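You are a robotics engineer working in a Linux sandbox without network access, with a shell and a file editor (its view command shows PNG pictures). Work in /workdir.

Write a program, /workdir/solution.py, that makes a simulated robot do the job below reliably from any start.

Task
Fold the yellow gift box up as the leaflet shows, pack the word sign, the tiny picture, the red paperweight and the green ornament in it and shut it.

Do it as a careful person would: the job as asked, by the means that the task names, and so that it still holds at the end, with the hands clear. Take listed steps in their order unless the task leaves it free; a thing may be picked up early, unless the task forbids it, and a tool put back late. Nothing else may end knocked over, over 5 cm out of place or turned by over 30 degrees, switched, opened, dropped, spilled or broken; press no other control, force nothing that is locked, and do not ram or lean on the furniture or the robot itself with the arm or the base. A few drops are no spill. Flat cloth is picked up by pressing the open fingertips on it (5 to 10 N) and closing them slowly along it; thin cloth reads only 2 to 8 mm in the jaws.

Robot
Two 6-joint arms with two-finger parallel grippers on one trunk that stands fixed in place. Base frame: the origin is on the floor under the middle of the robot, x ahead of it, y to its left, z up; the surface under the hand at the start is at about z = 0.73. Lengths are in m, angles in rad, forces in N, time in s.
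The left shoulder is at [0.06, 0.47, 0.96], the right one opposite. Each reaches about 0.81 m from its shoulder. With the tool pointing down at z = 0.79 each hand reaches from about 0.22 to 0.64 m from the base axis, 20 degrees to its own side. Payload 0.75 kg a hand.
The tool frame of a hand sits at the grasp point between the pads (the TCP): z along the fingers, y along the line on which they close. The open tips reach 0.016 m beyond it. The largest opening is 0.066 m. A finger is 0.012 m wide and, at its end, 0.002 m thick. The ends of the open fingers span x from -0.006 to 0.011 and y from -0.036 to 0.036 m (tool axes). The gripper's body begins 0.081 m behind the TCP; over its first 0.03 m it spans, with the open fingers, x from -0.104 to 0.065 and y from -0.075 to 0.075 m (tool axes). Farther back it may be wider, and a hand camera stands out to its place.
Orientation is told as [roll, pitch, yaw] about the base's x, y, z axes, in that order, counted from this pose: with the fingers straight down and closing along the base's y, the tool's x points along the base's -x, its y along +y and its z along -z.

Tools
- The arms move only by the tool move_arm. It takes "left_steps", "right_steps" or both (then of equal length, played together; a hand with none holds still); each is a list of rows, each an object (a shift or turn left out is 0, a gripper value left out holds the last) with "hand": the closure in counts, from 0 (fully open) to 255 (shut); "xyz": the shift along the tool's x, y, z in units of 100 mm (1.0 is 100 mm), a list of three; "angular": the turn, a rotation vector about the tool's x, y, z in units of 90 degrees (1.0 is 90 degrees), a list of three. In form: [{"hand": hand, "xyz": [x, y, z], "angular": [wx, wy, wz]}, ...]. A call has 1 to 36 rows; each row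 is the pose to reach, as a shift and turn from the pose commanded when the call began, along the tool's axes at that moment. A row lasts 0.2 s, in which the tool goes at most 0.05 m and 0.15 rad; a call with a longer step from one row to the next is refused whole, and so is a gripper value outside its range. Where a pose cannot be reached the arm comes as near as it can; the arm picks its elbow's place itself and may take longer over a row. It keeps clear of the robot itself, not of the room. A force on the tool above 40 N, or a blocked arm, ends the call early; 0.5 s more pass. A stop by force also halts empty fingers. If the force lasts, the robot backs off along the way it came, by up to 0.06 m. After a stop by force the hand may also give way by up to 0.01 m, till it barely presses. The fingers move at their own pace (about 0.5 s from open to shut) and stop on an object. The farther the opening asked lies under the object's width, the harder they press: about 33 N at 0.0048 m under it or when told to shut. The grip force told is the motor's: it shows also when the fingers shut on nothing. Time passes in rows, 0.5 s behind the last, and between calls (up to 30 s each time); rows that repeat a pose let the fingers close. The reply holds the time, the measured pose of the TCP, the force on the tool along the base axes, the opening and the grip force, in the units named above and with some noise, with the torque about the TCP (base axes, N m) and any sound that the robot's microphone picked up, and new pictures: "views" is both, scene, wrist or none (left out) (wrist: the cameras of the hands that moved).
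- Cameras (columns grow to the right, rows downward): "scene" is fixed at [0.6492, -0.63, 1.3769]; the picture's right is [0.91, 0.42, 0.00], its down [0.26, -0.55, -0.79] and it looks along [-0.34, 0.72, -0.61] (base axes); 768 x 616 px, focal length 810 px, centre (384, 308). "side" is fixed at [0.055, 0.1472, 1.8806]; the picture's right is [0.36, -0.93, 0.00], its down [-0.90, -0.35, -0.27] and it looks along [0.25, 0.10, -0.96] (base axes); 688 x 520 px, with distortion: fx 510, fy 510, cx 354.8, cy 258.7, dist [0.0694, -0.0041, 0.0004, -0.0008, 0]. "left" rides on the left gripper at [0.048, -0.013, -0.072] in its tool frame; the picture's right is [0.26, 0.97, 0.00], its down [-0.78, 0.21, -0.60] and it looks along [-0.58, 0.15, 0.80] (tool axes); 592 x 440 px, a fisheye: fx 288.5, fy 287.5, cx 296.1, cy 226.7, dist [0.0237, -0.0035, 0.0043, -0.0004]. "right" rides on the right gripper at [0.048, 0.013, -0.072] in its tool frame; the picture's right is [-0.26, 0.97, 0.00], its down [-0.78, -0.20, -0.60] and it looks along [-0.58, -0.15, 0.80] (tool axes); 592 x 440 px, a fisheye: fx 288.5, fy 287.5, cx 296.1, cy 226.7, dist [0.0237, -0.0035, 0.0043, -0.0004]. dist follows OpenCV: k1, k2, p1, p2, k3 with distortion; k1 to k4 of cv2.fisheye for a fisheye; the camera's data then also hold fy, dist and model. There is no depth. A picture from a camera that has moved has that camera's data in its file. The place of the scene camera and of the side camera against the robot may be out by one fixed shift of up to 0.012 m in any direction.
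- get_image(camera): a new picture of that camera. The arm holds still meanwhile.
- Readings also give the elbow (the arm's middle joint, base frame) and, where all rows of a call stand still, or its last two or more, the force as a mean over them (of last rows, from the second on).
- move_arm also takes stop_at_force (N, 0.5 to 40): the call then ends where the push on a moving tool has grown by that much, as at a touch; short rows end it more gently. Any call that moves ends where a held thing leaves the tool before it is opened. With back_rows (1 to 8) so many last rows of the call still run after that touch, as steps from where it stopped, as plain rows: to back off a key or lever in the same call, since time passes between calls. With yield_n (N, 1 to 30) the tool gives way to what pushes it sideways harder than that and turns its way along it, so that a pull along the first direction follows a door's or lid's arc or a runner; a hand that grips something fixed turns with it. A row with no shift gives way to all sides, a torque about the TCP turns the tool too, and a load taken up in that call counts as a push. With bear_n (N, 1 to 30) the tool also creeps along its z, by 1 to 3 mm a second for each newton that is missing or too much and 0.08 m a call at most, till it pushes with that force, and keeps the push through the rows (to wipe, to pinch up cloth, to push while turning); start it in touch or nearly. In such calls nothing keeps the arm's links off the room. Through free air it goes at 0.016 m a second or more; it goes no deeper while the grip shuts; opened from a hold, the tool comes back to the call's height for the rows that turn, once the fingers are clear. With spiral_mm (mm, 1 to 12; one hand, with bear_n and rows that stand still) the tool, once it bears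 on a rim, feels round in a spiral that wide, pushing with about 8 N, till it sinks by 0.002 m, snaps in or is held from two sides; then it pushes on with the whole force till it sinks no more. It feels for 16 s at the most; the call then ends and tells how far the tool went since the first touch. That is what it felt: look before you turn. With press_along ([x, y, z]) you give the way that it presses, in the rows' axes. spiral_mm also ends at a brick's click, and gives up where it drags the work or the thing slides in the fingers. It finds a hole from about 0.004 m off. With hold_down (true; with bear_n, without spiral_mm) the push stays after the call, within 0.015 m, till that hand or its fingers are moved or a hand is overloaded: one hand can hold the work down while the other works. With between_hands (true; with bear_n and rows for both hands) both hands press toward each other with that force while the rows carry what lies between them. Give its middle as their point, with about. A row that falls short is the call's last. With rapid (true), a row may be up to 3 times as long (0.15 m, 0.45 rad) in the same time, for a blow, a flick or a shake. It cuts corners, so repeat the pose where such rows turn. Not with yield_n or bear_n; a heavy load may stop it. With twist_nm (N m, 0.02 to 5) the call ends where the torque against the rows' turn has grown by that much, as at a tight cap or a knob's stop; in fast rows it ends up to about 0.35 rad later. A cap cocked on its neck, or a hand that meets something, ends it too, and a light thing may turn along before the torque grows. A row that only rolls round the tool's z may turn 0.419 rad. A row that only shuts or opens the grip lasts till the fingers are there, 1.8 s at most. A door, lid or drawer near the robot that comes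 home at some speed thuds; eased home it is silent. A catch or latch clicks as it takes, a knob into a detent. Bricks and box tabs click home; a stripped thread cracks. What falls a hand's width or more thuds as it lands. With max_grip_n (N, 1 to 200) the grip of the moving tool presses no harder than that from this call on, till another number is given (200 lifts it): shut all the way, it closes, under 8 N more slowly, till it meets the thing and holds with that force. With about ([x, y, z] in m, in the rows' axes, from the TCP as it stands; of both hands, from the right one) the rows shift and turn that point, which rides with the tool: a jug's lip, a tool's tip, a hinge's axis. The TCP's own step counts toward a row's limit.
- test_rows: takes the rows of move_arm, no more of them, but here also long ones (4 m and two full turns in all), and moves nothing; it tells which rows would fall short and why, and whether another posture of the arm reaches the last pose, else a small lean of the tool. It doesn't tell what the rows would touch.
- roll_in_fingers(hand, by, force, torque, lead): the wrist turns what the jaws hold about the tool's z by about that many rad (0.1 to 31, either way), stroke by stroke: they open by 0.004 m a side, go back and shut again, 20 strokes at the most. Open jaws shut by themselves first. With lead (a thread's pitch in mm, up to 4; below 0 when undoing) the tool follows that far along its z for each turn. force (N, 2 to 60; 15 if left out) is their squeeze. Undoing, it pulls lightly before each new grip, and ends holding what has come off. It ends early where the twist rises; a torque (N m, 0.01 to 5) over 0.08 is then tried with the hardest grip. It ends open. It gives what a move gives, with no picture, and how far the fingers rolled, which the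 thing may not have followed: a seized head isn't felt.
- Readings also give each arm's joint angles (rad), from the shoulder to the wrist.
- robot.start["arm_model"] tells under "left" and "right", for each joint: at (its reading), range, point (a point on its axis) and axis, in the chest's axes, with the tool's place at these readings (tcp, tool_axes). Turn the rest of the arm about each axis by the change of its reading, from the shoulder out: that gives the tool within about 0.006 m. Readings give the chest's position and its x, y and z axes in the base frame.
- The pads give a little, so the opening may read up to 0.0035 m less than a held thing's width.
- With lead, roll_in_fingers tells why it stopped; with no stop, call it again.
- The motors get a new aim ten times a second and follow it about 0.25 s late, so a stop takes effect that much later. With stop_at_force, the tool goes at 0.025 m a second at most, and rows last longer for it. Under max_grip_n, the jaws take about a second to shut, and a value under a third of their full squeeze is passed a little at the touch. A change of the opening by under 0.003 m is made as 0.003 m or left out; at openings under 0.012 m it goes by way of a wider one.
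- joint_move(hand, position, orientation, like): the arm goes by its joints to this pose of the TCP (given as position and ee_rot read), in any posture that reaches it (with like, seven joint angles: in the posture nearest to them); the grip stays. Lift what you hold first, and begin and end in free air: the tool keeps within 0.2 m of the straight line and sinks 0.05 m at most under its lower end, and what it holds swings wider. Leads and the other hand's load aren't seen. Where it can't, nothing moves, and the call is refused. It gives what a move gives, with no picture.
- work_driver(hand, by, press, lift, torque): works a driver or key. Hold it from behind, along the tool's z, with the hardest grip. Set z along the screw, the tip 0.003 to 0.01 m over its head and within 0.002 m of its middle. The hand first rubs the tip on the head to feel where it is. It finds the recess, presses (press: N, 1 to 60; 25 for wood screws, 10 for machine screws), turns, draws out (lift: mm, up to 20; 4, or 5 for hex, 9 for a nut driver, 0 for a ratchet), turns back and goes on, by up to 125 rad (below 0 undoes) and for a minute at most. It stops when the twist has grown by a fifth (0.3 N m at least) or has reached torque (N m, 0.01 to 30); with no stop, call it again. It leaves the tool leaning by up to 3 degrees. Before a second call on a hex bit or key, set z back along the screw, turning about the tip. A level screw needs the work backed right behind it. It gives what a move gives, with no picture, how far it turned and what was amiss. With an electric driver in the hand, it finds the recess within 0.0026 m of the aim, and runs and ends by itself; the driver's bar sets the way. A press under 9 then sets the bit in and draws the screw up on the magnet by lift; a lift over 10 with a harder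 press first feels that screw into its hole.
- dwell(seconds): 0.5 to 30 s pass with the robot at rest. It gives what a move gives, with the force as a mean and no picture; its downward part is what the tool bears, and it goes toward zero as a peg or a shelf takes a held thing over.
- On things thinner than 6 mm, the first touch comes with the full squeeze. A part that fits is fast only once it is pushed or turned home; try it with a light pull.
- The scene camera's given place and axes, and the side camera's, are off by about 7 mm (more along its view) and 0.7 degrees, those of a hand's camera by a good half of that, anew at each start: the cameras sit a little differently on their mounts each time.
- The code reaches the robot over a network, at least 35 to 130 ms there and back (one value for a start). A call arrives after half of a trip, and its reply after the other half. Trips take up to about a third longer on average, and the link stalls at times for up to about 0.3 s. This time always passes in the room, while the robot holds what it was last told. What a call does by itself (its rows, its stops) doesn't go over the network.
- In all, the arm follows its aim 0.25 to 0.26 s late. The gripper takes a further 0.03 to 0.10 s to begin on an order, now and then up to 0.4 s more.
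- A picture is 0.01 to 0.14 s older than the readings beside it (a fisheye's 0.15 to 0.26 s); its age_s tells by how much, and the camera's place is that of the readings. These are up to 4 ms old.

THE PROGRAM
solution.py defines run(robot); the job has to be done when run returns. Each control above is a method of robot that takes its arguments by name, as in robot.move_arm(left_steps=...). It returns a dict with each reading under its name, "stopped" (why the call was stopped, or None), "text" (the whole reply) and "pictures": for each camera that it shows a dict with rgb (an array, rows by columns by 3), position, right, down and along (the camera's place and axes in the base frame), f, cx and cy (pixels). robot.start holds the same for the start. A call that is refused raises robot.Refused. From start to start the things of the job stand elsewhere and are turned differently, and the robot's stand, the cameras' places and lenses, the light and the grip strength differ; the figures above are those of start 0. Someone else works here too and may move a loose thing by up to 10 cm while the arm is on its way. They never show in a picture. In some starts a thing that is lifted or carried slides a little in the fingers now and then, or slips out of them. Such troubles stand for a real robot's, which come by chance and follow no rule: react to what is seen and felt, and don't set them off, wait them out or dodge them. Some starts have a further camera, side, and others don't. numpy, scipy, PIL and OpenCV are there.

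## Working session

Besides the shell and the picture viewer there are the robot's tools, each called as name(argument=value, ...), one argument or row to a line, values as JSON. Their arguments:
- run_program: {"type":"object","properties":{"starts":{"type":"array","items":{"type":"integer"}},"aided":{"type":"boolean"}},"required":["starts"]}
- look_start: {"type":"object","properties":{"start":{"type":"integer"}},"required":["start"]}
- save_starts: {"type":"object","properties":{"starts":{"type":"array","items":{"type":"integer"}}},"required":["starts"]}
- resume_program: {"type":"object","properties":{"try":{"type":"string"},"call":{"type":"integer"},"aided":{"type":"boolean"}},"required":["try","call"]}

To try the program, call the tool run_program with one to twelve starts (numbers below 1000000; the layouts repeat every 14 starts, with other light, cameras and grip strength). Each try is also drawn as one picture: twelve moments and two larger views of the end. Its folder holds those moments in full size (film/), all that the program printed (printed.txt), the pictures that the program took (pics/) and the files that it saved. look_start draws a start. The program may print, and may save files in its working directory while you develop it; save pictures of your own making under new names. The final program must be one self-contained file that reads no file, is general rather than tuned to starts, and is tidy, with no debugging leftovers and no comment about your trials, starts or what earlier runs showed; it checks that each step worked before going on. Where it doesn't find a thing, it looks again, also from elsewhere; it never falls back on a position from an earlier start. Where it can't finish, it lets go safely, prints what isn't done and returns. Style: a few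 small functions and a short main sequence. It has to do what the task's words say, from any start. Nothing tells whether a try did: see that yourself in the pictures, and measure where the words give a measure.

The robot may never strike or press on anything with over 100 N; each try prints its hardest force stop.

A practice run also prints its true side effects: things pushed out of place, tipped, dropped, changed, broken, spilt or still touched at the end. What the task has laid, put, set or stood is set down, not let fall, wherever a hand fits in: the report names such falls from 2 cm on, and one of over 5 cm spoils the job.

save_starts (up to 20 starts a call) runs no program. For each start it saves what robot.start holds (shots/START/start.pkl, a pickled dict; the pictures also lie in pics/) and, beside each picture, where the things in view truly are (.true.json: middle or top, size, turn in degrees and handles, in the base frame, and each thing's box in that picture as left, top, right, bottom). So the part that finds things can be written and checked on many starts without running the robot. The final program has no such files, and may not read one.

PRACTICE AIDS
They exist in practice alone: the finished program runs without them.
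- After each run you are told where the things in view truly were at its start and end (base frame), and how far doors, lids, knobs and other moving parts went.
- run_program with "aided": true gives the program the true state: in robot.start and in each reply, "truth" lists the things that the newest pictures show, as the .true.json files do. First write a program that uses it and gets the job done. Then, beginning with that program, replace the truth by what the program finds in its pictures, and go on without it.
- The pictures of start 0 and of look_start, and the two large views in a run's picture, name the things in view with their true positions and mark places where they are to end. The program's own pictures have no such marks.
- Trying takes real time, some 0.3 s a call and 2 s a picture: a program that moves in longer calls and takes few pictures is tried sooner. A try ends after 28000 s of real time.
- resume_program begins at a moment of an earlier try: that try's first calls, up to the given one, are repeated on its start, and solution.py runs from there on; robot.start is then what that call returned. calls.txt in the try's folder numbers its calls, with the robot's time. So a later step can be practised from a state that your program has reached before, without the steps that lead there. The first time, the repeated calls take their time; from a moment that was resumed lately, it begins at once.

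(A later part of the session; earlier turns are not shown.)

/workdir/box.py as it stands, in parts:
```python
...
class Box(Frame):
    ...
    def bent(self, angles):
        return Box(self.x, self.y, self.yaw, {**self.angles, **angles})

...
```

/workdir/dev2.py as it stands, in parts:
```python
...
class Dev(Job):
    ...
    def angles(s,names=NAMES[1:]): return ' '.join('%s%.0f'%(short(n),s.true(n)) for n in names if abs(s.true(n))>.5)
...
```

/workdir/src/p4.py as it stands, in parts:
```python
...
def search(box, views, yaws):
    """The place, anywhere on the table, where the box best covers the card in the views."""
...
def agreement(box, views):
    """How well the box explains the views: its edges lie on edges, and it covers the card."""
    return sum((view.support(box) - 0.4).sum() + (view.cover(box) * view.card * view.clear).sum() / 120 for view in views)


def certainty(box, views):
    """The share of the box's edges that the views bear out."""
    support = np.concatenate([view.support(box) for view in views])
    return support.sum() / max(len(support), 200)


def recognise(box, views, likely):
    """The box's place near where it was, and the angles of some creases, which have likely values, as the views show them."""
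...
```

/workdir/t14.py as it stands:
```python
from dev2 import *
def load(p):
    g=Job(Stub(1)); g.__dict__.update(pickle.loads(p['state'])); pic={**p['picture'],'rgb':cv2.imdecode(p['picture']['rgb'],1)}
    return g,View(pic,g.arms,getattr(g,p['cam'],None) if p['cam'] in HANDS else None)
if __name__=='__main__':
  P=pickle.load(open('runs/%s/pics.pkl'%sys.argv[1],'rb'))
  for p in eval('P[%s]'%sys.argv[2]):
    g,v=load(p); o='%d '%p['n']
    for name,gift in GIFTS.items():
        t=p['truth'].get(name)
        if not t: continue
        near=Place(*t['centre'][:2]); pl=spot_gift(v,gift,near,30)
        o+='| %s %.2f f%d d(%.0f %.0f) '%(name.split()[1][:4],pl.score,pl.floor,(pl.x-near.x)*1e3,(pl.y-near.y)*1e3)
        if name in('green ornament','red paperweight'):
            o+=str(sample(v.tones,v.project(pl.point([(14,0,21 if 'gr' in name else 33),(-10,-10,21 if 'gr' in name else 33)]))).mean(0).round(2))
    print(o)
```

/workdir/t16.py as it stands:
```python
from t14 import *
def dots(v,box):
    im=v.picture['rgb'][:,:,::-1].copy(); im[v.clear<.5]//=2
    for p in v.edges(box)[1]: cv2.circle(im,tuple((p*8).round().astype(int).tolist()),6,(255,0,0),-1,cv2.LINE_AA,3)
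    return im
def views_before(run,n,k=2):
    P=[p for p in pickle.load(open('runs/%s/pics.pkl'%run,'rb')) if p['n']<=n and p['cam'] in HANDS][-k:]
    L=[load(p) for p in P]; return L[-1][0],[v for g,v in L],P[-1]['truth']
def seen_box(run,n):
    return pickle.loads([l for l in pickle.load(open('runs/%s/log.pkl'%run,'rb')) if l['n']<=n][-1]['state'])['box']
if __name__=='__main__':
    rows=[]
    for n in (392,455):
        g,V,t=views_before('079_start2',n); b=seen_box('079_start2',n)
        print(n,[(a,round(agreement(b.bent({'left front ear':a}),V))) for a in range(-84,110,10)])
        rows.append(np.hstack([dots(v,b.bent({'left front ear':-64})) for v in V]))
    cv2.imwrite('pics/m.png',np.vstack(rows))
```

```bash
cd /workdir; cat src/p8.py src/p9.py; cat dev2.py
```

```text
# ---------------------------------------------------------------- folding the lid

def front_pinches(job, box, moves=(np.eye(4),)):
    return lambda arm: pinches(job, box, arm, [('front', x, -92) for x in (30, 0, 55)], [90], moves)


def secure(job, planner, station):
    """Holds the box by its front wall at a station and looks again. Gives the other arm and what was chosen for it."""
    found = settle(job, planner, STATIONS[station])
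    job.pinch(found.hold)
    job.weigh_down(12)
    job.observe({name: job.box.angles[name] for name in ('back', 'lid')})
    return found.arm, found.choice


def raise_stroke(box, R):
    arc = [(-125, 135, 2), (-98, 135, 2)] + [(-98 + a / 12, 135 - a / 10, a) for a in range(9, 109, 9)]
    return [box.tool((x, 70.6 + r * cos(a), r * sin(a)), R, toe(R)) for x, r, a in arc]


def plan_raise(job, box):
    options = []
    for swing, tilt, spin in product((-30, -50, -70), (45, 35), (0, 180)):
        R = lean(turn(Z, swing) @ X, tilt) @ turn(Z, spin)
        poses = raise_stroke(box, R)
        options.append((abs(swing + 30) / 10 + (45 - tilt) / 3 + spin / 90, R, poses[::3] + poses[-1:], 0))
    return plan(job, options, front_pinches(job, box, [np.eye(4), box.tipped(-72, 17)]))


def raise_lid(job, name, tried):
    """Tips the box to get a finger under the lid, and swings the lid and the back wall up."""
    _, arm, R, hold = settle(job, lambda box: plan_raise(job, box), STATIONS['lid'])
    poses = raise_stroke(job.box, R)
    job.pinch(hold)
    job.go(hold.arm, job.box.tipped(-72, 17) @ hold.pose, step=5, free=False)
    job.descend(arm, poses[0], 0, slanting=True)
    job.go(arm, *poses[:2], step=5, free=False)
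    job.go(hold.arm, hold.pose, step=5, free=False)
    job.weigh_down(12)
    job.go(arm, *poses[2:], free=False)
    job.wait(10)
    job.go(arm, *poses[-2:-7:-1], rest=0)
    job.go(arm, backed(poses[-6], 80))
    job.let_go()


def flap_stroke(box, name, cant, flip, lower):
    """The poses that turn a pinched flap of the lid over, while the lid is lowered by some degrees."""
    s = side_of(name)
    spot, into = ((103 * s, 210), (-s * sin(cant), -cos(cant), 0)) if s else ((0, 257), (sin(cant), -cos(cant), 0))
    return [astride(box.bent({name: a, 'back': box.angles['back'] - lower * min(a, 60) / 60}), name, spot, into, flip)
            for a in np.linspace(box.angles[name], 145 if s else 122, 16)]


def plan_flap(job, box, name):
    options, cants = [], (0, 20, -20, 35) if name == 'tuck' else (30, 25, 35, 20, 45)
    for choice in product(cants, (1, -1), (0, -15, 15, 30)):
        poses = flap_stroke(box, name, *choice)
        options.append((abs(choice[0] - cants[0]) / 5 + abs(choice[2]) / 5, choice, [backed(poses[0], 60)] + poses[::3], 20))
    return plan(job, options, front_pinches(job, box))


def turn_flap(job, name, tried):
    arm, choice = secure(job, lambda box: plan_flap(job, box, name), 'lid')
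    poses = flap_stroke(job.box, name, *choice)
    job.clamp(arm, poses[0], OPEN)
    job.go(arm, *poses[1:], free=False)
    job.wait(10)
    job.go(arm, *poses[-2:8:-1], free=False)
    job.let_go()


def mash_stroke(box, name, R, last=157):
    """The poses and forces that press the lid down by a standing wing's edge and then fold that wing far over."""
    flap, first, poses, forces = Flap(name, 190), box.angles[name], [], []
    steps = [(1, first, 25, 0), (1, first, 8, 0)] + [(share, first, 0, 1) for share in np.linspace(1, 0, 5)] + [(0, first, 0, 4)]
    steps += [(0, a, 0, np.interp(a, (100, 125, 160), (8, 3, 0))) for a in np.linspace(first, last, 13)]
    for share, a, lift, press in steps:
        slope = max(148 - a, 0)
        radius = flap.length - 9 * cos(slope)
        tip = flap.under(a, radius) - flap.out(a + 90) * 9 * sin(slope) + Z * lift
        poses.append(box.tool(apply(folded({crease: share * box.angles[crease] for crease in ('back', 'lid')})['lid'], tip), R, toe(R)))
        forces.append(box.way(flap.out(a + 90) * min(150, 5 * (a - first)) / radius - flap.out(a) * press))
    return poses, forces


def plan_mash(job, box, name):
    options = []
    for tilt, swing, spin in product((38, 30), (0, 30, -30), (0, 90, -90, 180)):
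        R = lean(turn(Z, swing) @ PANELS[name].way, tilt) @ turn(Z, spin)
        options.append((abs(tilt - 38) / 4 + abs(swing) / 8, R, mash_stroke(box, name, R)[0][::4], 0))
    return plan(job, options, front_pinches(job, box))


def mash_wing(job, name, tried):
    """Sharpens a wing's crease against the table, so that the wing clears the side wall."""
    arm, R = secure(job, lambda box: plan_mash(job, box, name), 'lid')
    poses, forces = mash_stroke(job.box, name, R, min(157 + 4 * tried, 168))
    job.descend(arm, poses[0], 0)
    job.bear(arm, poses, forces, toe(R))
    job.wait(10)
    job.go(arm, *poses[-3:7:-2], moved(poses[8], Z * 90), step=10)
    job.let_go()


# ---------------------------------------------------------------- packing

def gripping(place, spin, pitch, roll, opening):
    """The tool's pose for a gift that stands at a place."""
    height = place.floor + 8 + max(0, opening / 2 * abs(sin(roll)) - 2)
    return place.tool((0, 0, height), turn(Z, spin) @ turn(X, roll) @ turn(Y, pitch) @ DOWN, TIP - Z * 5)


def plan_pack(job, name):
    """The arm, its poses for taking a gift and for setting it down, and the gift's place in the box."""
    gift, box, best = GIFTS[name], job.box, (0,)
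    slot = Place(*box.point((*gift.slot, 0))[:2], box.yaw, CARD)
    things = cloud(box.standing(), *job.table.tall, *[place.solid(GIFTS[other]) for other, place in job.gifts.items() if other != name])

    def grips(arm, place, pitch, rolls, opening):
        for spin, roll in product(range(0, 360, 180 if gift.length > gift.width else np.clip(gift.symmetry, 30, 90)), rolls):
            T = gripping(place, spin, pitch, roll, opening)
            hulls, room = arm.sweep([T, moved(T, Z * 60)], opening)
            yield room if room < 0 else min(room, 20, 3 * distance(things, hulls)) - abs(roll) / 3, T

    for arm, pitch in product(job.arms, (0, 10, -10, 20, -20, 30, -30)):
        take, put = (max(options, key=lambda option: option[0]) for options in (
            grips(arm, job.gifts[name], pitch, (0, 8, -8, 16, -16, 23, -23, 30, -30), min(gift.width + 22, OPEN)),
            grips(arm, slot, pitch, (0, 6, -6, 12, -12), gift.width + 7)))
        worth = min(take[0], put[0]) + (take[0] + put[0]) / 10 - abs(pitch) / 8
        if worth > best[0]:
            best = worth, arm, take[1], put[1], slot
    if not best[0]:
        raise Trouble('no hand can take the %s to the box' % name)
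    return best[1:]


def find_gift(job, name, near):
    """Looks for a gift around a place; if it is not there, more widely and from elsewhere."""
    gift, arm = GIFTS[name], job.right
    for reach, way in zip((40, 130, 130, 220, 220), ((0.15, 20, 0, 0), (0.22, 15, 0, 0), (0.18, 25, 35, 0), (0.3, 10, -25, 0), (0.3, 20, 25, 0))):
        place = spot_gift(job.look(arm, near.point((0, 0, 20)), *way), gift, near, reach)
        if reach > 40 and place.score > 0.25:
            place = spot_gift(job.look(arm, place.point((0, 0, 20)), 0.15, *way[1:]), gift, place, 40)
        if place.score > 0.32:
            job.gifts[name] = place
            return
    raise Trouble('the %s is not to be seen' % name)


def is_packed(job, name):
    """Whether a gift stands in the box, clear of where the lid's flaps come."""
    points = job.box.local(job.gifts[name].solid(GIFTS[name]))
    return (np.abs(points[:, :2] - (0, 3)) < (71, 59)).all()


def move_gift(job, name):
    """Takes a gift, after a last look from just above it, and sets it down in the box."""
    gift, place = GIFTS[name], job.gifts[name]
    arm, take, put, slot = plan_pack(job, name)
    job.park(job.other(arm))
    job.fly(arm, moved(take, Z * 65), gift.width + 22, rest=2)
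    seen = spot_gift(job.snap(arm), gift, place, 20)
    if seen.score < 0.25 or gap(seen.T, place.T)[0] > 0.008:
        return
    job.go(arm, moved(take, Z * 20), moved(take, Z * 5), step=10)
    job.go(arm, take, step=3)
    job.go(arm, take, grip=0, rest=3, free=False)
    high, job.slipped = [moved(T, Z * (52 - foot.floor)) for T, foot in ((take, place), (put, slot))], False
    try:
        route = [arm.chain(q)[0] for q in np.linspace(*map(arm.joints, high), 9)]
        for T in [moved(T, Z * 1000 * (height - T[2, 3])) for T, height in zip(route, np.linspace(*high, 9)[:, 2, 3])]:
            if job.slipped or arm.opening < gift.width / 2:
                return
            job.go(arm, T, step=20, rest=0, free=False)
            job.gifts[name] = Place(*T[:2, 3])
        job.go(arm, moved(put, Z * 20))
        job.go(arm, moved(put, Z), step=5)
        job.gifts[name] = slot
    finally:
        job.go(arm, moved(arm.pose, -Z), grip=gift.width + 9, rest=2, free=False)
        job.rise(arm, 80)


def pack(job):
    settle(job, lambda box: Plan(20, None, None, None), STATIONS['pack'])
    for name in GIFTS:
        find_gift(job, name, Place(*job.table.board.mean(0)[:2]))
    for name in list(GIFTS) * 2:
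        for tried in range(6):
            find_gift(job, name, job.gifts[name])
            if is_packed(job, name):
                break
            if tried == 5:
                raise Trouble('the %s is not in the box' % name)
            move_gift(job, name)
    job.around = job.table.tall
    job.let_go()
    job.observe()


# ---------------------------------------------------------------- shutting

# The stages of tucking in: the lid's angle ajar, the opening, the tilt, the press, and the share of the push that is kept.
TUCK = ([(19, opening, 7, 1, 1) for opening in (58, 53, 48, 44, 41, 38, 38)] + [(ajar, 38, 26 - ajar, 2, 1) for ajar in (16, 13, 11, 9, 9)]
        + [(9, 42, 15, 4, 0.6), (9, 47, 13.5, 4, 0.3), (9, 54, 12, 4, 0), (9, 62, 10, 4, 0)])


def swing_strokes(box, R):
    """The poses that get a fingertip under the lid's left edge, swing the lid up and over, and bring it half down."""
    def on_lid(back, lid, x, off):
        return apply(folded({'back': back, 'lid': lid})['lid'], (x, 215, -off))

    back, lid = box.angles['back'], max(box.angles['lid'], -5)
    under = [on_lid(back, lid, x, 0) * (1, 1, 0) + Z * 3 for x in (-110, -68)]
    over = [on_lid(a, min(lid, 0), -68, np.interp(a, (20, 90), (14, 8))) for a in np.linspace(back + 10, 90, 8)]
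    over += [on_lid(88, a, x, 0) for a, x in ((5, -55), (13, -42), (21, -35), (29, -35), (35, -35))]
    down = [(*over[-1][:2], z) for z in np.linspace(over[-1][2] - 5, 76, 7)]
    return [[box.tool(tip, R, toe(R)) for tip in part] for part in (under, over, down)]


def plan_swing(job, box):
    options = []
    for swing, tilt, spin in product((-20, -40, 0), (45, 35), (0, 180)):
        R = lean(turn(Z, swing) @ X, tilt) @ turn(Z, spin)
        options.append((abs(swing + 20) / 10 + (45 - tilt) / 3 + spin / 90, R, sum(swing_strokes(box, R), [])[::-2], 0))
    found = plan(job, options, lambda arm: [hold for hold in pinches(job, box, arm, [('front', 52, -97)], [90])
                                            if -0.7 < box.way(X) @ hold.pose[:3, 2] < -0.5])
    return found._replace(worth=min(found.worth, plan_tuck(job, box).worth))


def swing_lid(job):
    """Swings the lid over. The hand at the front wall leaves before the lid reaches it; the other one stays on the lid."""
    arm, R = secure(job, lambda box: plan_swing(job, box), 'pack')
    box, (_, holder, grip, _, _), (under, over, down) = job.box, job.hold, swing_strokes(job.box, R)
    job.descend(arm, under[0], 0)
    job.go(arm, *under, step=6, free=False)
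    job.go(arm, *over[:8], free=False, rest=0)
    job.go(arm, *over[8:], step=8, free=False)
    job.wait(10)
    job.go(holder, grip, step=3, free=False)
    job.go(holder, grip, grip=20, rest=3, free=False)
    job.go(holder, backed(grip, 20), moved(backed(grip, 40), box.way(X * 60 + Z * 30)))
    job.go(arm, *down, step=8, free=False)
    job.box, job.hold = box.bent({'back': 89, 'lid': 62}), None


def straddle(box, x, cant, ajar, opening, tilt):
    """The tool's pose with one fingertip on the lid, which is some degrees ajar, and the other one before its tuck."""
    R = lean(Y, tilt, X) @ turn(Y, cant)
    return box.tool((x, 70.6 - 94 * cos(ajar), 43.5 + 94 * sin(ajar)), R, fingertip(R, Y, opening))


def plan_tuck(job, box):
    def props(arm):
        for tilt, swing, spin in product((35, 45), (0, 30, 50), (0, 180)):
            R = lean(turn(Z, swing) @ -Y, tilt) @ turn(Z, spin)
            T = box.tool((30, 77, 28), R, toe(R))
            hulls, room = arm.sweep([T, moved(T, box.way(Y * 15 + Z * 75))], 0)
            if room > 3 and arm is job.left:
                yield Hold(min(room, 25) - swing / 10 - (tilt - 35) / 5, arm, T, toe(R), hulls[0])

    stages = (19, OPEN, 7), (19, 38, 7), (9, 38, 17), (0, 62, 10)
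    return plan(job, [(abs(x - 35) / 15 + abs(cant - 15) / 5, (x, cant), [straddle(box, x, cant, *stage) for stage in stages], OPEN)
                      for x, cant in product((35, 20), (0, 10, 20))], props)


def tuck_in(job):
    """One finger lowers the lid and the other one bends the tuck back past the front wall, while the back wall is propped."""
    _, arm, choice, (_, other, prop, tip, _) = plan_tuck(job, job.box)
    job.fly(arm, moved(straddle(job.box, *choice, 19, OPEN, 7), Z * 75), OPEN, rest=2)
    before, box = job.box, track(job.box, [job.snap(arm)], ['lid'])
    job.box, prop, top = box, box.T @ inv(before.T) @ prop, straddle(box, *choice, 19, OPEN, 7)
    job.go(arm, moved(top, Z * 30))
    job.go(arm, top, step=5, free=False)
    job.rise(other)
    behind = moved(prop, box.way(Y * 15))
    job.descend(other, behind, 0)
    job.go(other, behind, prop, step=5, free=False)
    push, stay = Strut(arm, TIP, box.way(Y)), Strut(other, tip, box.way(-Y))
    for ajar, arm.grip, tilt, press, share in TUCK:
        push.force, stay.force = push.force * share, stay.force * share
        job.play({arm: push.orders(straddle(box, *choice, ajar, arm.grip, tilt), -Z * press), other: stay.orders(prop)})
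        push.learn()
        stay.learn()
    poses = [straddle(box, *choice, ajar, 62, 10) for ajar in (7, 5, 3, 1, 0, 0, 0)]
    job.bear(arm, poses, [-Z * f for f in (4, 5, 6, 8, 10, 12, 12)], fingertip(top[:3, :3], box.way(Y), 62))
    job.wait(15)
    job.go(other, behind, step=8, free=False)
    job.rise(other)
    job.park(other)
    job.rise(arm)


def shut_lid(job, name, tried):
    swing_lid(job)
    tuck_in(job)
    job.let_go()
    job.wait(20)


# ---------------------------------------------------------------- the job

def insist(job, step, name, least, expected, tries=5):
    """Repeats a step till the pictures show a crease folded that far. The step should leave the expected angles."""
    for tried in range(tries + 1):
        if job.box.angles[name] >= least * (1 - 0.025 * tried):
            return
        if tried < tries:
            try:
                step(job, name, tried)
            except Trouble as trouble:
                print('%s: %s; trying again' % (name, trouble))
                job.let_go()
            job.observe(expected)
    raise Trouble('the crease of the %s is not folded' % name)


def fold_sides(job):
    for name in SIDES:
        insist(job, prise_side, name, 9, {name: 15, opposite(name): job.box.angles[opposite(name)]})
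    for name in sorted(SIDES, key=lambda name: -plan_side(job, job.box, name).worth):
        insist(job, fold_side, name, 84, {name: 93, name.replace('side', 'front ear'): -40, name.replace('side', 'back ear'): -40})


def fold_ears(job):
    for name in ('right front ear', 'right back ear', 'left back ear', 'left front ear'):
        insist(job, fold_ear, name, 86 if 'back' in name else 77, {name: 88, PANELS[name].parent: 86})


def fold_front_wall(job):
    insist(job, fold_front, 'front', 80, {'front': 89, 'top': 80, 'inner': 99})
    job.box = job.box.bent({'front': 89, 'top': 80, 'inner': 99, 'left front ear': 90, 'right front ear': 90, **dict.fromkeys(SIDES, 88)})


def fold_lid(job):
    insist(job, raise_lid, 'back', 33, {'back': 47, 'lid': 11})
    for name, least in (('left wing', 65), ('right wing', 65), ('tuck', 58)):
        insist(job, turn_flap, name, least, {'back': job.box.angles['back'], 'lid': job.box.angles['lid'], name: least + 15})
    for name in ('left wing', 'right wing'):
        insist(job, mash_wing, name, 89, {'back': 12, 'lid': 0, name: 97})


def shut(job):
    insist(job, shut_lid, 'lid', 85, {'back': 87, 'lid': 92, 'tuck': 86}, tries=1)


def run(robot):
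    job, steps = Job(robot), [Job.survey, fold_sides, fold_ears, fold_front_wall, fold_lid, pack, shut]
    try:
        while steps:
            steps[0](job)
            steps.pop(0)
    except Trouble as trouble:
        print('Not done: %s (%s).' % (', '.join(step.__name__.replace('_', ' ') for step in steps), trouble))
        with suppress(Trouble):
            job.let_go()
"""Development wrapper: logs estimates against the truth, saves state for resuming."""
import pickle, copy, traceback, time, sys, os
import box as B
from box import *
np.set_printoptions(precision=3,suppress=True,linewidth=200)
TRUE={'front':'front wall','top':'wall top','inner':'inner wall','back':'back wall','lid':'lid','tuck':'lid flap','left wing':'left lid wing','right wing':'right lid wing'}
def short(n): return {'lid':'LID','tuck':'TK','front':'FW','back':'BW','top':'WT','inner':'IW'}.get(n) or ''.join(w[0] for w in n.split()).upper()
class Dev(Job):
    def __init__(s,robot,run=None):
        super().__init__(robot); s.D=D=type('D',(),{})(); D.log=[]; D.truth={}; D.pics=[]; D.n=0; D.time=robot.start['time']; D.out=open('log.txt','w'); D.tr=open('trace.txt','w'); D.reply=robot.start; D.t0=time.time(); D.peek=True; D.spent=[0,0]
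        if run:
            L=pickle.load(open('/workdir/runs/%s/log.pkl'%run,'rb')); t=robot.start['time']
            k=max(i for i in range(len(L)) if abs(L[i]['time']-t)<=min(abs(l['time']-t) for l in L)+1e-6); D.log=L[:k+1]
            s.__dict__.update(pickle.loads(L[k]['state'])); s.table,s.around=[l for l in D.log if l.get('table')][-1]['table']; D.truth=L[k]['truth']; D.n=L[k]['n']; s.say('restored',k,L[k]['time'],t,L[k].get('tag'))
        else: s.note(robot.start)
    def say(s,*a): print(*a,file=s.D.out,flush=True); print(*a,file=s.D.tr,flush=True)
    def state(s): return pickle.dumps({k:v for k,v in s.__dict__.items() if k not in('robot','D','table','around')})
    def note(s,r):
        D=s.D; D.time=r.get('time',D.time)
        for t in r.get('truth',[]): D.truth[t['name'].replace('yellow gift box ','')]=t
    def mark(s,tag,quiet=False):
        D=s.D; D.log.append(dict(time=D.time,n=D.n,state=s.state(),truth=dict(D.truth),tag=tag,table=(s.table,s.around) if s.table and not any(l.get('table') and l['table'][0] is s.table for l in D.log) else None))
        if not quiet: s.say('== %s: call %d, %.0f s, real %.0f (moves %.0f pics %.0f)'%(tag,D.n,D.time,time.time()-D.t0,*D.spent))
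    def call(s,control,**kw):
        D=s.D; t=time.time(); r=super().call(control,**kw); D.spent[control=='get_image']+=time.time()-t; D.n+=1; s.note(r)
        if control=='get_image':
            for cam,p in r['pictures'].items(): D.pics.append(dict(n=D.n,cam=cam,picture={**p,'rgb':cv2.imencode('.png',p['rgb'])[1]},state=s.state(),truth=dict(D.truth)))
        else:
            D.reply=r; extra=[l for l in r['text'].split('\n') if not l.strip().startswith(('left_','right_','time','chest','left joints','right joints','stops so far','hardest press'))]
            if 1:
                for a in s.arms:
                    if a.name+'_steps' in kw:
                        R=s.box.T[:3,:3].T; f=[s.box.local(a.point((0,k*a.opening/2,16))).round(1) for k in (1,-1)]
                        print('%d %s r%d'%(D.n,a.name[0],len(kw[a.name+'_steps'])),*f[:1+(a.opening>1)],'F',(R@r[a.name+'_wrist_force']).round(),'o %.1f g %.1f'%(a.opening,r[a.name+'_grasp_force']),'miss',(R@(a.pose[:3,3]-a.chain(a.goal+a.offset)[0][:3,3])*1000).round(1),file=D.tr,flush=True)
            if extra: s.say('   >> call %d'%D.n,' | '.join(extra)[:200])
        return r
    def play(s,orders,**kw):
        N=max(map(len,orders.values())); m=1e9
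        for i in list(range(0,N,3))+[N-1]:
            H=[np.vstack(a.hull((orders[a][min(i,len(orders[a])-1)]-a.load-a.sag if a in orders else a.q)+a.offset)) for a in s.arms]; m=min(m,distance(cloud(H[0]),H[1]))
        if m<10: s.say('   !! hands within %.0f mm at call %d'%(m,s.D.n))
        return super().play(orders,**kw)
    def true(s,n):
        t=s.D.truth.get(TRUE.get(n,n)) or s.D.truth.get(n+' wall'); return t['now'] if t and 'now' in t else np.nan
    def angles(s,names=NAMES[1:]): return ' '.join('%s%.0f'%(short(n),s.true(n)) for n in names if abs(s.true(n))>.5)
    def info(s):
        t=s.D.truth.get('yellow gift box'); return '(%.3f %.3f %.1f tilt %s)'%(*t['centre'][:2],t['yaw'],t['tilt']) if t else ''
    def peek(s,tag=''):
        if s.D.peek and s.D.truth: s.call('get_image',camera='scene'); s.say('  ',tag,s.angles(),s.info(),'open %.1f %.1f'%(s.left.opening,s.right.opening))
    def wait(s,seconds):
        super().wait(seconds)
        if seconds>10 or getattr(s.D,'peek_all',0): s.peek('held')
    def survey(s):
        super().survey(); s.say('survey',round(s.box.x,3),round(s.box.y,3),round(s.box.yaw,1),s.info(),len(s.table.board)); s.mark('survey')
    def observe(s,expected={},*a,**k):
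        n=len(s.D.pics); super().observe(expected,*a,**k); b=s.box
        s.say('  seen %.3f %.3f %.1f'%(b.x,b.y,b.yaw),s.info(),' '.join('%s %.0f/%.0f'%(short(k),b.angles[k],s.true(k)) for k in NAMES[1:] if k in expected or abs(b.angles[k]-s.true(k))>7),'views %d cert %.2f'%(len(s.D.pics)-n,B.last_cert),'call %d'%s.D.n); s.mark('seen',True)
    def save(s): pickle.dump(s.D.log,open('log.pkl','wb')); pickle.dump(s.D.pics,open('pics.pkl','wb'))
def traced(g,name,show=lambda r,a:''):
    f=getattr(B,name)
    def w(*a,**k):
        r=f(*a,**k); t=show(r,a)
        if t is not None: g.say('  %s'%name,t)
        return r
    setattr(B,name,w)
def stepped(g,name):
    f=getattr(B,name)
    def w(job,*a):
        g.mark('%s %s'%(name,a[0] if a and isinstance(a[0],str) else ''))
        try: return f(job,*a)
        except Trouble as t: g.say('  TROUBLE',t,[(x.name,x.lineno) for x in traceback.extract_tb(t.__traceback__)[1:4]]); raise
    setattr(B,name,w)
def brief(c):
    if isinstance(c,np.ndarray): return str(c[:,2].round(1))+'x%+.0f'%c[2,0] if c.shape==(3,3) else ''
    if isinstance(c,tuple): return ','.join(map(brief,c))
    if isinstance(c,Flap): return 'y%.0f'%c.crease[1]
    return str(c) if isinstance(c,(int,float)) else ''
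def tell(p,box):
    if not p.arm: return 'none'
    h=p.hold; return '%.0f %s %s hold %s %s'%(p.worth,p.arm.name,brief(p.choice),box.local(apply(h.pose,h.finger/1000))[:2].round(),(box.T[:3,:3].T@h.pose[:3,2]).round(1))
def instrument(g):
    import importlib
    cert=B.certainty
    def c(*a): B.last_cert=cert(*a); return B.last_cert
    B.certainty=c; B.print=lambda *a:(g.say('  PRINT',*a),print(*a))
    traced(g,'settle',lambda r,a:tell(r,g.box))
    def gift(r,a):
        p=g.gifts[a[1]]; t=g.D.truth.get(a[1]); l=g.box.local(p.point((0,0,0)))
        return '%s %.2f f%d err(%.0f %.0f) in box (%.0f %.0f %.0f) call %d'%(a[1],p.score,p.floor,(p.x-t['centre'][0])*1e3,(p.y-t['centre'][1])*1e3,l[0],l[1],p.yaw-g.box.yaw,g.D.n) if t else a[1]
    traced(g,'find_gift',gift)
    for n in ('swivel','prise_side','mash_wing','move_gift','fold_side','fold_ear','fold_front','stand_front','latch_front','carry','raise_lid','turn_flap','mash_flap','pack_gift','shut_lid','swing_lid','tuck_in'):
        if hasattr(B,n): stepped(g,n)
def drive(robot,main,run=None):
    import importlib; keep=dict(B.__dict__)
    g=Dev(robot,run); instrument(g)
    try: main(g); g.mark('end')
    except Exception as e: g.say('FAILED',repr(e),[(f.name,f.lineno) for f in traceback.extract_tb(e.__traceback__)]); print('FAILED',repr(e))
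    finally: g.save(); B.__dict__.update(keep)
class Stub:
    Refused=KeyError
    def __init__(s,n): s.start=pickle.load(open('/workdir/shots/%d/start.pkl'%n,'rb'))
class Dry(Job):
    """Follows orders perfectly, to check plans offline."""
    def __init__(s,n):
        super().__init__(Stub(1)); s.box,s.table=pickle.load(open('/workdir/tables.pkl','rb'))[n]; s.around=s.table.tall+s.table.low; s.calls=0; s.heard='click'; s.near=60
        for a in s.arms: a.q=a.goal=a.joints(pose([0.3,-0.3*a.side,0.98],DOWN))
    def play(s,orders,**kw):
        N=max(map(len,orders.values()))
        for i in list(range(0,N,3))+[N-1]:
            H=[np.vstack(a.hull((orders[a][min(i,len(orders[a])-1)]-a.load-a.sag if a in orders else a.q)+a.offset)) for a in s.arms]; m=distance(cloud(H[0]),H[1]); s.near=min(s.near,m)
            if m<10: print('   !! hands %.0f'%m,[f.name for f in traceback.extract_stack()[-5:-1]])
        for a in orders: a.force=0; a.q=a.goal; a.opening=a.grip or getattr(s,'held',0)
        s.calls+=1
    def clamp(s,arm,T,opening=46): s.descend(arm,T,opening,slanting=True); s.go(arm,T,grip=0); arm.opening=3
    def wait(s,t): s.held=0
    def snap(s,arm): pass
    def observe(s,expected={}):
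        free=[a for a in s.arms if not s.hold or a is not s.hold.arm]; spot=np.mean([PANELS[name].outline.mean(0) for name in expected or ['base']], 0) / 2
        for arm,way in zip(free*2,LOOKS[:2]):
            try: s.look(arm,s.box.point((*spot,20)),*way)
            except Trouble as t: print('   look:',t)
            if len(free)>1: s.park(arm)
        s.box=s.box.bent(expected)
```

```bash
cd /workdir; cat t9.py t17.py lg.py tr.sh; python3 lg.py 079 5 | tail -40
```

```text
from dev2 import *
from multiprocessing import Pool
import io,contextlib
TG={}
def f(n):
    g=Dry(n); t=time.time(); o=io.StringIO(); keep=dict(B.__dict__)
    import json,glob
    for fn in sorted(glob.glob('shots/%d/pics/*.true.json'%n)):
        J=json.load(open(fn)); J=J if isinstance(J,list) else J.get('things',J)
        for x in J:
            if x['name'] in GIFTS: TG[x['name']]=Place(x['centre'][0]+.004,x['centre'][1]+.004,x['yaw'],BOARD,1)
    def find(job,name,near): job.gifts.setdefault(name,TG[name]); job.gifts[name].score=1; job.look(job.right,near.point((0,0,20)),.15,20,0,0)
    B.find_gift=find; B.spot_gift=lambda v,gift,p,r:p; B.track=lambda b,*a:b
    pp=B.plan_pack
    def plan_pack(job,name):
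        r=pp(job,name); job.held=GIFTS[name].width; print(name.split()[1][:4],r[0].name[0],r[1][:3,2].round(1),(job.box.T[:3,:3].T@r[2][:3,:3])[:,1:].T.round(1).ravel(),end=';'); return r
    B.plan_pack=plan_pack
    g.say=lambda *a:print(*a,end=';'); 
    traced(g,'settle',lambda r,a:'%.3f %.3f %.0f %s'%(g.box.x,g.box.y,g.box.yaw,(tell(r,g.box).replace('array','').replace(' ','')[:int(os.environ.get('W',3))] if r.hold else ''))); traced(g,'carry',lambda r,a:''); traced(g,'plan_swivel',lambda r,a:'%.0f %s piv %s to %.3f %.3f %.0f push %s'%(r.worth,r.arm.name,g.box.local(apply(r.hold.pose,r.hold.finger/1000))[:2].round(),r.choice[0][-1].x,r.choice[0][-1].y,r.choice[0][-1].yaw,g.box.local(r.choice[1][0][:3,3]).round()))
    with contextlib.redirect_stdout(o):
        try: exec(sys.argv[1],B.__dict__,dict(g=g))
        except Exception as e: print('FAILED',repr(e),[(f.name,f.lineno) for f in traceback.extract_tb(e.__traceback__)])
    B.__dict__.update(keep)
    return '%d: %s calls %d near %.0f t %.0f'%(n,o.getvalue().replace('  settle',''),g.calls,g.near,time.time()-t)
if __name__=='__main__':
    for r in Pool(2).map(f,eval(sys.argv[2])): print(r)
from t16 import *
g,V,t=views_before('079_start2',392); print(g.box.x,g.box.y,g.box.yaw,{k:round(v) for k,v in g.box.angles.items() if v})
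exp={'left front ear':88,'left side':86}; spans={k:(v,g.box.angles[k]) for k,v in exp.items()}
for guess in (g.box.bent(exp),g.box):
    b=track(guess,V); print(b.x,b.y,b.yaw,agreement(b,V)); b=recognise(guess,V,spans); print('  ',b.x,b.y,b.yaw,b.angles['left front ear'],agreement(b,V))
"""Compact view of logs: lg.py run starts [from-step]"""
import sys,re
run=sys.argv[1]
for k in sys.argv[2].split(','):
    print('--- start',k); out=''; on=len(sys.argv)<4
    for l in open('runs/%s_start%s/log.txt'%(run,k)):
        l=l.rstrip()
        if not on and sys.argv[3] in l and l.startswith('=='): on=True
        if not on: continue
        m=re.match(r'== (.*): call (\d+)',l)
        if m:
            n=m.group(1).strip(); n=re.sub(r'(left|right) (front |back )?(\w)\w+$',lambda x:(x.group(1)[0]+(x.group(2) or ' ')[0].strip()+x.group(3)).upper(),n)
            out+=(' ' if n in('carry','swivel','stand_front','latch_front','swing_lid','tuck_in') else '\n')+'%s@%s'%(n,m.group(2)); continue
        if l.startswith('  seen'):
            m=re.match(r'  seen (\S+) (\S+) (\S+) (\(.*?\))? ?(.*?) ?views (\d+) cert (\S+)',l); out+=' [%s%s c%s]'%(m.group(5),' v'+m.group(6) if m.group(6)!='2' else '',m.group(7)[2:])
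        elif l.startswith('  settle'): out+=' w'+''.join(l.split()[1:3])[:3]
        elif l.startswith('   held'): out+=' held('+' '.join(x for x in re.findall(r'[A-Z]+-?\d+',l) if int(re.search(r'-?\d+',x).group())>100 or x.startswith(('FW9','FW8','TK','LID','BW')) and abs(int(re.search(r'-?\d+',x).group()))>3)+')'
        elif 'PRINT' in l: pass
        elif 'TROUBLE' in l: out+=' !!'+l[10:75]
        else: out+=' '+l.strip()[:(110 if 'stopped' in l else 170)]
    print(out.strip())
tr () 
{ 
    awk -v a=$2 -v b=$3 '$1+0>=a && $1+0<=b' runs/$1/trace.txt | sed -E 's/ +/ /g; s/\[ /[/g; s/ \]/]/g; s/\. / /g; s/\.\]/]/g'
}
--- start 5
survey 0.326 -0.026 -89.3 (0.329 -0.023 -89.0 tilt 0) 1818
survey@30
prise_side RS@30 w29l [LS -1/-0 RS -1/0 c93]
prise_side RS@63 w29l [LS -1/-0 RS 0/0 c93]
prise_side RS@96 w29l [LS -3/-1 RS -0/0 c93]
prise_side RS@130 w29l [LS -1/0 RS 11/11 c94]
prise_side LS@165 w24r [LS 12/15 RS 16/16 c93]
fold_side LS@197 w26l held(LS159) [LS 94/95 LFE -42/-42 LBE -42/-42 c91]
fold_side RS@226 w21r held(RS159) [RS 96/95 RFE -41/-41 RBE -42/-41 c88]
fold_ear RFE@257 carry@257 [ c81] w27r held(RFE155) [RS 82/81 RFE 92/92 c86]
fold_ear RBE@298 w27l held(RBE161) [RS 86/86 RBE 98/97 c89]
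fold_ear LBE@324 w27l >> call 334 stopped in row 3 (left hand): the force on the tool passed its limit at 44 N (the readings are fro !!a hand was stopped by force [('fold_ear', 1296), ('bear', 340), ( [LS 82/82 LBE -37/-36 c85]
fold_ear LBE@349 w27l held(LBE167) [LS 82/82 LBE 101/100 c87]
fold_ear LFE@375 carry@375 [ c82] w13r held(LFE142) [LS 92/91 LFE 84/85 c88]
fold_front front@416 carry@416 [ c86] w19r stand_front@436 held(FW92 LFE113 RFE113) [FW 60/53 WT 0/13 c80] latch_front@453 >> call 475 heard: click, click [FW 88/89 WT 82/80 IW 73/99 c78]
raise_lid back@493 carry@493 [ c86] w13l [BW 47/47 LID 12/11 c78]
turn_flap LW@537 w19l [BW 47/47 LID 11/11 c78] [BW 45/45 LID 10/11 TK 0/-8 LW 85/84 c81]
turn_flap RW@567 w23l [BW 45/45 LID 11/11 TK 0/-8 c76] [BW 45/44 LID 7/10 TK 0/-8 RW 83/84 c77]
turn_flap tuck@597 w22l [BW 43/44 LID 11/10 TK 0/-8 c77] [BW 21/20 LID 8/9 TK 75/72 c83]
mash_wing LW@627 w24l [BW 21/20 LID 8/9 c82] [BW 3/5 LID 6/4 LW 99/98 c83]
mash_wing RW@655 w25l [BW 5/6 LID 5/4 c83] [BW 6/5 LID 2/4 RW 103/103 c84] carry@683 [ c72] wnon find_gift word sign 0.38 f9 err(-6 -3) in box (300 -142 142) call 704 find_gift tiny picture 0.43 f9 err(-5 -2) in box (371 -215 128) call 710 find_gift red paperweight 0.38 f9 err(-6 -2) in box (227 -211 60) call 716 find_gift green ornament 0.36 f9 err(-8 -1) in box (295 -277 31) call 726 find_gift word sign 0.40 f9 err(-6 -2) in box (300 -141 142) call 728
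move_gift word sign@728 find_gift word sign 0.46 f3 err(2 4) in box (-20 -31 180) call 749 find_gift tiny picture 0.42 f9 err(-4 -2) in box (372 -214 128) call 751
move_gift tiny picture@751 find_gift tiny picture 0.65 f3 err(-1 -0) in box (-21 27 180) call 772 find_gift red paperweight 0.42 f9 err(-6 -2) in box (228 -210 60) call 774
move_gift red paperweight@774 find_gift red paperweight 0.35 f3 err(-3 -1) in box (47 -25 90) call 795 find_gift green ornament 0.36 f9 err(-8 -1) in box (295 -276 31) call 805
move_gift green ornament@805 find_gift green ornament 0.56 f3 err(-2 -1) in box (35 31 45) call 826 find_gift word sign 0.44 f3 err(2 3) in box (-20 -31 180) call 828 find_gift tiny picture 0.65 f3 err(-1 -1) in box (-21 27 180) call 830 find_gift red paperweight 0.34 f3 err(-2 -2) in box (47 -25 90) call 832 find_gift green ornament 0.56 f3 err(-2 -2) in box (35 30 50) call 834 [RBE 98/86 c73]
shut_lid lid@843 swing_lid@843 w24l [BW 9/8 LID 4/5 RBE 98/86 c83] >> call 858 stopped in row 7 (left hand): the force on the tool passed its limit at 40 N (the readings are fro !!a hand was stopped by force [('swing_lid', 1609), ('go', 332), (' !!a hand was stopped by force [('shut_lid', 1668), ('w', 70), ('swi [BW 6/8 LID 8/5 TK 75/72 RBE 98/86 c83] FAILED Trouble('the crease of the lid is not folded') [('drive', 96), ('main', 4), ('shut', 1717), ('insist', 1688)]
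```

```bash
cd /workdir; export OMP_NUM_THREADS=1; time python3 t17.py 2>&1 | tail; time python3 t9.py "fold_sides(g);fold_ears(g);fold_front_wall(g);fold_lid(g)" "[0,2]" 2>&1 | tail -50
```

```text
0.4206829735663832 0.1796083050317431 -24.197660967707666 {'left side': 85, 'left front ear': -64, 'left back ear': 92, 'right side': 83, 'right front ear': 94, 'right back ear': 97}
0.42111277004713676 0.1762748644899058 -37.988598889824004 692.9880656638732
   0.4203443735129604 0.17535374912896554 -38.097131677149974 71.09651699235894 690.619131912716
0.420707798643832 0.17526304583274105 -37.90108931411383 659.673469977607
   0.4210304699735035 0.17580544887099123 -38.137325640487646 72.56003881761339 698.2858876165849
0:   plan_swivel 28 left piv [  0. -45.] to 0.347 0.104 -55 push [-118.  190.   15.]; 0.347 0.104 -55 29l; 0.347 0.104 -55 27r; 0.347 0.104 -55 26r; 0.347 0.104 -55 24l;  carry ; 0.360 0.140 -28 20r; 0.360 0.140 -28 25l; 0.360 0.140 -28 27l;  carry ; 0.450 0.165 -31 10r;  carry ; 0.358 0.078 -22 21r;  carry ; 0.328 0.130 -18 11l; 0.328 0.130 -18 15l; 0.328 0.130 -18 15l; 0.328 0.130 -18 15l; 0.328 0.130 -18 16l; 0.328 0.130 -18 15l; calls 477 near 18 t 49
2:   plan_swivel 29 left piv [105. -45.] to 0.345 0.117 -55 push [-118.  190.   15.]; 0.345 0.117 -55 28l; 0.345 0.117 -55 25r; 0.345 0.117 -55 26r; 0.345 0.117 -55 24l;  carry ; 0.360 0.140 -28 8ri; 0.360 0.140 -28 25l; 0.360 0.140 -28 27l;  carry ; 0.435 0.180 -17 9ri;  carry ; 0.358 0.078 -22 21r;  carry ; 0.328 0.130 -18 11l; 0.328 0.130 -18 15l; 0.328 0.130 -18 15l; 0.328 0.130 -18 15l; 0.328 0.130 -18 16l; 0.328 0.130 -18 15l; calls 477 near 18 t 54
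real	0m5.436s
user	0m5.183s
sys	0m0.176s

real	0m54.821s
user	1m43.392s
sys	0m0.167s
```

```bash
cd /workdir; export OMP_NUM_THREADS=1; cat t16.py; python3 lg.py 079 2 fold_ear | head -12; cat > t17b.py <<'E'
from t16 import *
g,V,t=views_before('079_start2',392)
print(t.get('yellow gift box'))
exp={'left front ear':88,'left side':86}; spans={k:(v,g.box.angles[k]) for k,v in exp.items()}
b=recognise(g.box,V,spans)
print([(a,round(agreement(b.bent({'left front ear':a}),V))) for a in range(-90,125,10)], b.angles['left side'])
E
python3 t17b.py
```

```text
from t14 import *
def dots(v,box):
    im=v.picture['rgb'][:,:,::-1].copy(); im[v.clear<.5]//=2
    for p in v.edges(box)[1]: cv2.circle(im,tuple((p*8).round().astype(int).tolist()),6,(255,0,0),-1,cv2.LINE_AA,3)
    return im
def views_before(run,n,k=2):
    P=[p for p in pickle.load(open('runs/%s/pics.pkl'%run,'rb')) if p['n']<=n and p['cam'] in HANDS][-k:]
    L=[load(p) for p in P]; return L[-1][0],[v for g,v in L],P[-1]['truth']
def seen_box(run,n):
    return pickle.loads([l for l in pickle.load(open('runs/%s/log.pkl'%run,'rb')) if l['n']<=n][-1]['state'])['box']
if __name__=='__main__':
    rows=[]
    for n in (392,455):
        g,V,t=views_before('079_start2',n); b=seen_box('079_start2',n)
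        print(n,[(a,round(agreement(b.bent({'left front ear':a}),V))) for a in range(-84,110,10)])
        rows.append(np.hstack([dots(v,b.bent({'left front ear':-64})) for v in V]))
    cv2.imwrite('pics/m.png',np.vstack(rows))
--- start 2
fold_ear RFE@192 carry@192 [ c80] w27r held(RFE158) [RS 84/82 RFE 94/95 c85]
fold_ear RBE@233 w27l held(RBE161) [RS 83/83 RBE 97/97 c84]
fold_ear LBE@259 w27l held(LBE155) [LS 81/82 LBE 92/92 c89]
fold_ear LFE@285 carry@285 [ c83] w15r >> call 309 stopped in row 19 (right hand): the force on the tool passed its limit at 40 N (the readings are f !!a hand was stopped by force [('fold_ear', 1296), ('bear', 340), ( [LS 85/85 LFE -63/-64 c90]
fold_ear LFE@322 w15r held() [LS 85/85 LFE -64/-64 v3 c91]
fold_ear LFE@351 carry@351 [ c82] w15r held() [LS 85/85 LFE -0/-64 c83]
fold_ear LFE@392 carry@392 [LFE -0/-64 c78] w14r >> call 416 stopped in row 10 (right hand): the force on the tool passed its limit at 40 N (the readings are f !!a hand was stopped by force [('fold_ear', 1296), ('bear', 340), ( [LS 85/85 LFE 32/-64 c81]
fold_ear LFE@429 w21r held() [LS 84/84 LFE 91/-63 c83]
fold_front front@455 carry@455 [LFE 91/-63 c76] w17r stand_front@475 held(FW93 RFE123) [FW 62/54 WT 0/16 LFE 91/-64 c79] latch_front@492 >> call 510 stopped in row 2 (right hand): the force on the tool passed its limit at 40 N (the readings are fr !!a hand was stopped by force [('latch_front', 1347), ('work', 946) !!a hand was stopped by force [('fold_front', 1369), ('w', 70), ('l [FW 53/54 WT -13/42 IW 76/8 LFE 91/-64 c79]
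fold_front front@523 w19r [FW 55/54 WT -13/42 IW 76/8 LFE 91/-64 c77] latch_front@533 [FW 54/54 WT -25/28 IW 68/6 LFE 91/-64 c78]
fold_front front@579 w17r [FW 56/54 WT -25/28 IW 68/6 LFE 91/-64 c73] latch_front@589 >> call 611 heard: click, click [FW 88/89 WT 77/80 IW 104/99 LFE 91/-70 RS 83/92 c80]
{'name': 'yellow gift box', 'centre': [0.443, 0.202, 0.732], 'size': [0.171, 0.141, 0.003], 'yaw': -38.0, 'tilt': 0, 'foot_top_z': [0.73, 0.733]}
[(-90, 681), (-80, 675), (-70, 671), (-60, 670), (-50, 666), (-40, 662), (-30, 663), (-20, 668), (-10, 679), (0, 687), (10, 700), (20, 689), (30, 681), (40, 682), (50, 689), (60, 694), (70, 698), (80, 696), (90, 692), (100, 691), (110, 684), (120, 690)] 84.43467001367941
```

```bash
cd /workdir; export OMP_NUM_THREADS=1; cat > t17b.py <<'E'
from t16 import *
g,V,t=views_before('079_start2',392)
exp={'left front ear':88,'left side':86}; spans={k:(v,g.box.angles[k]) for k,v in exp.items()}
b=recognise(g.box,V,spans); print(b.x,b.y,b.yaw,agreement(b,V),certainty(b,V))
c=recognise(g.box.at(.44,.198,-38),V,spans); print(c.x,c.y,c.yaw,c.angles['left front ear'],agreement(c,V),certainty(c,V))
s=search(g.box,V,g.box.yaw+np.arange(-60,61,4)); print(s.x,s.y,s.yaw)
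cv2.imwrite('pics/m.png',np.vstack([np.hstack([dots(v,x) for v in V]) for x in (b,c)]))
E
time python3 t17b.py
```

```text
0.4210304699735035 0.17580544887099123 -38.137325640487646 698.2858876165849 0.49713806709043634
0.44096922504374564 0.20116662108274952 -38.21924680366394 -64.24024422171267 1288.8550529272568 0.8693024861729138
0.4400000000000005 0.20000000000000073 -40.19766096770766
real	0m6.332s
user	0m6.233s
sys	0m0.092s
```

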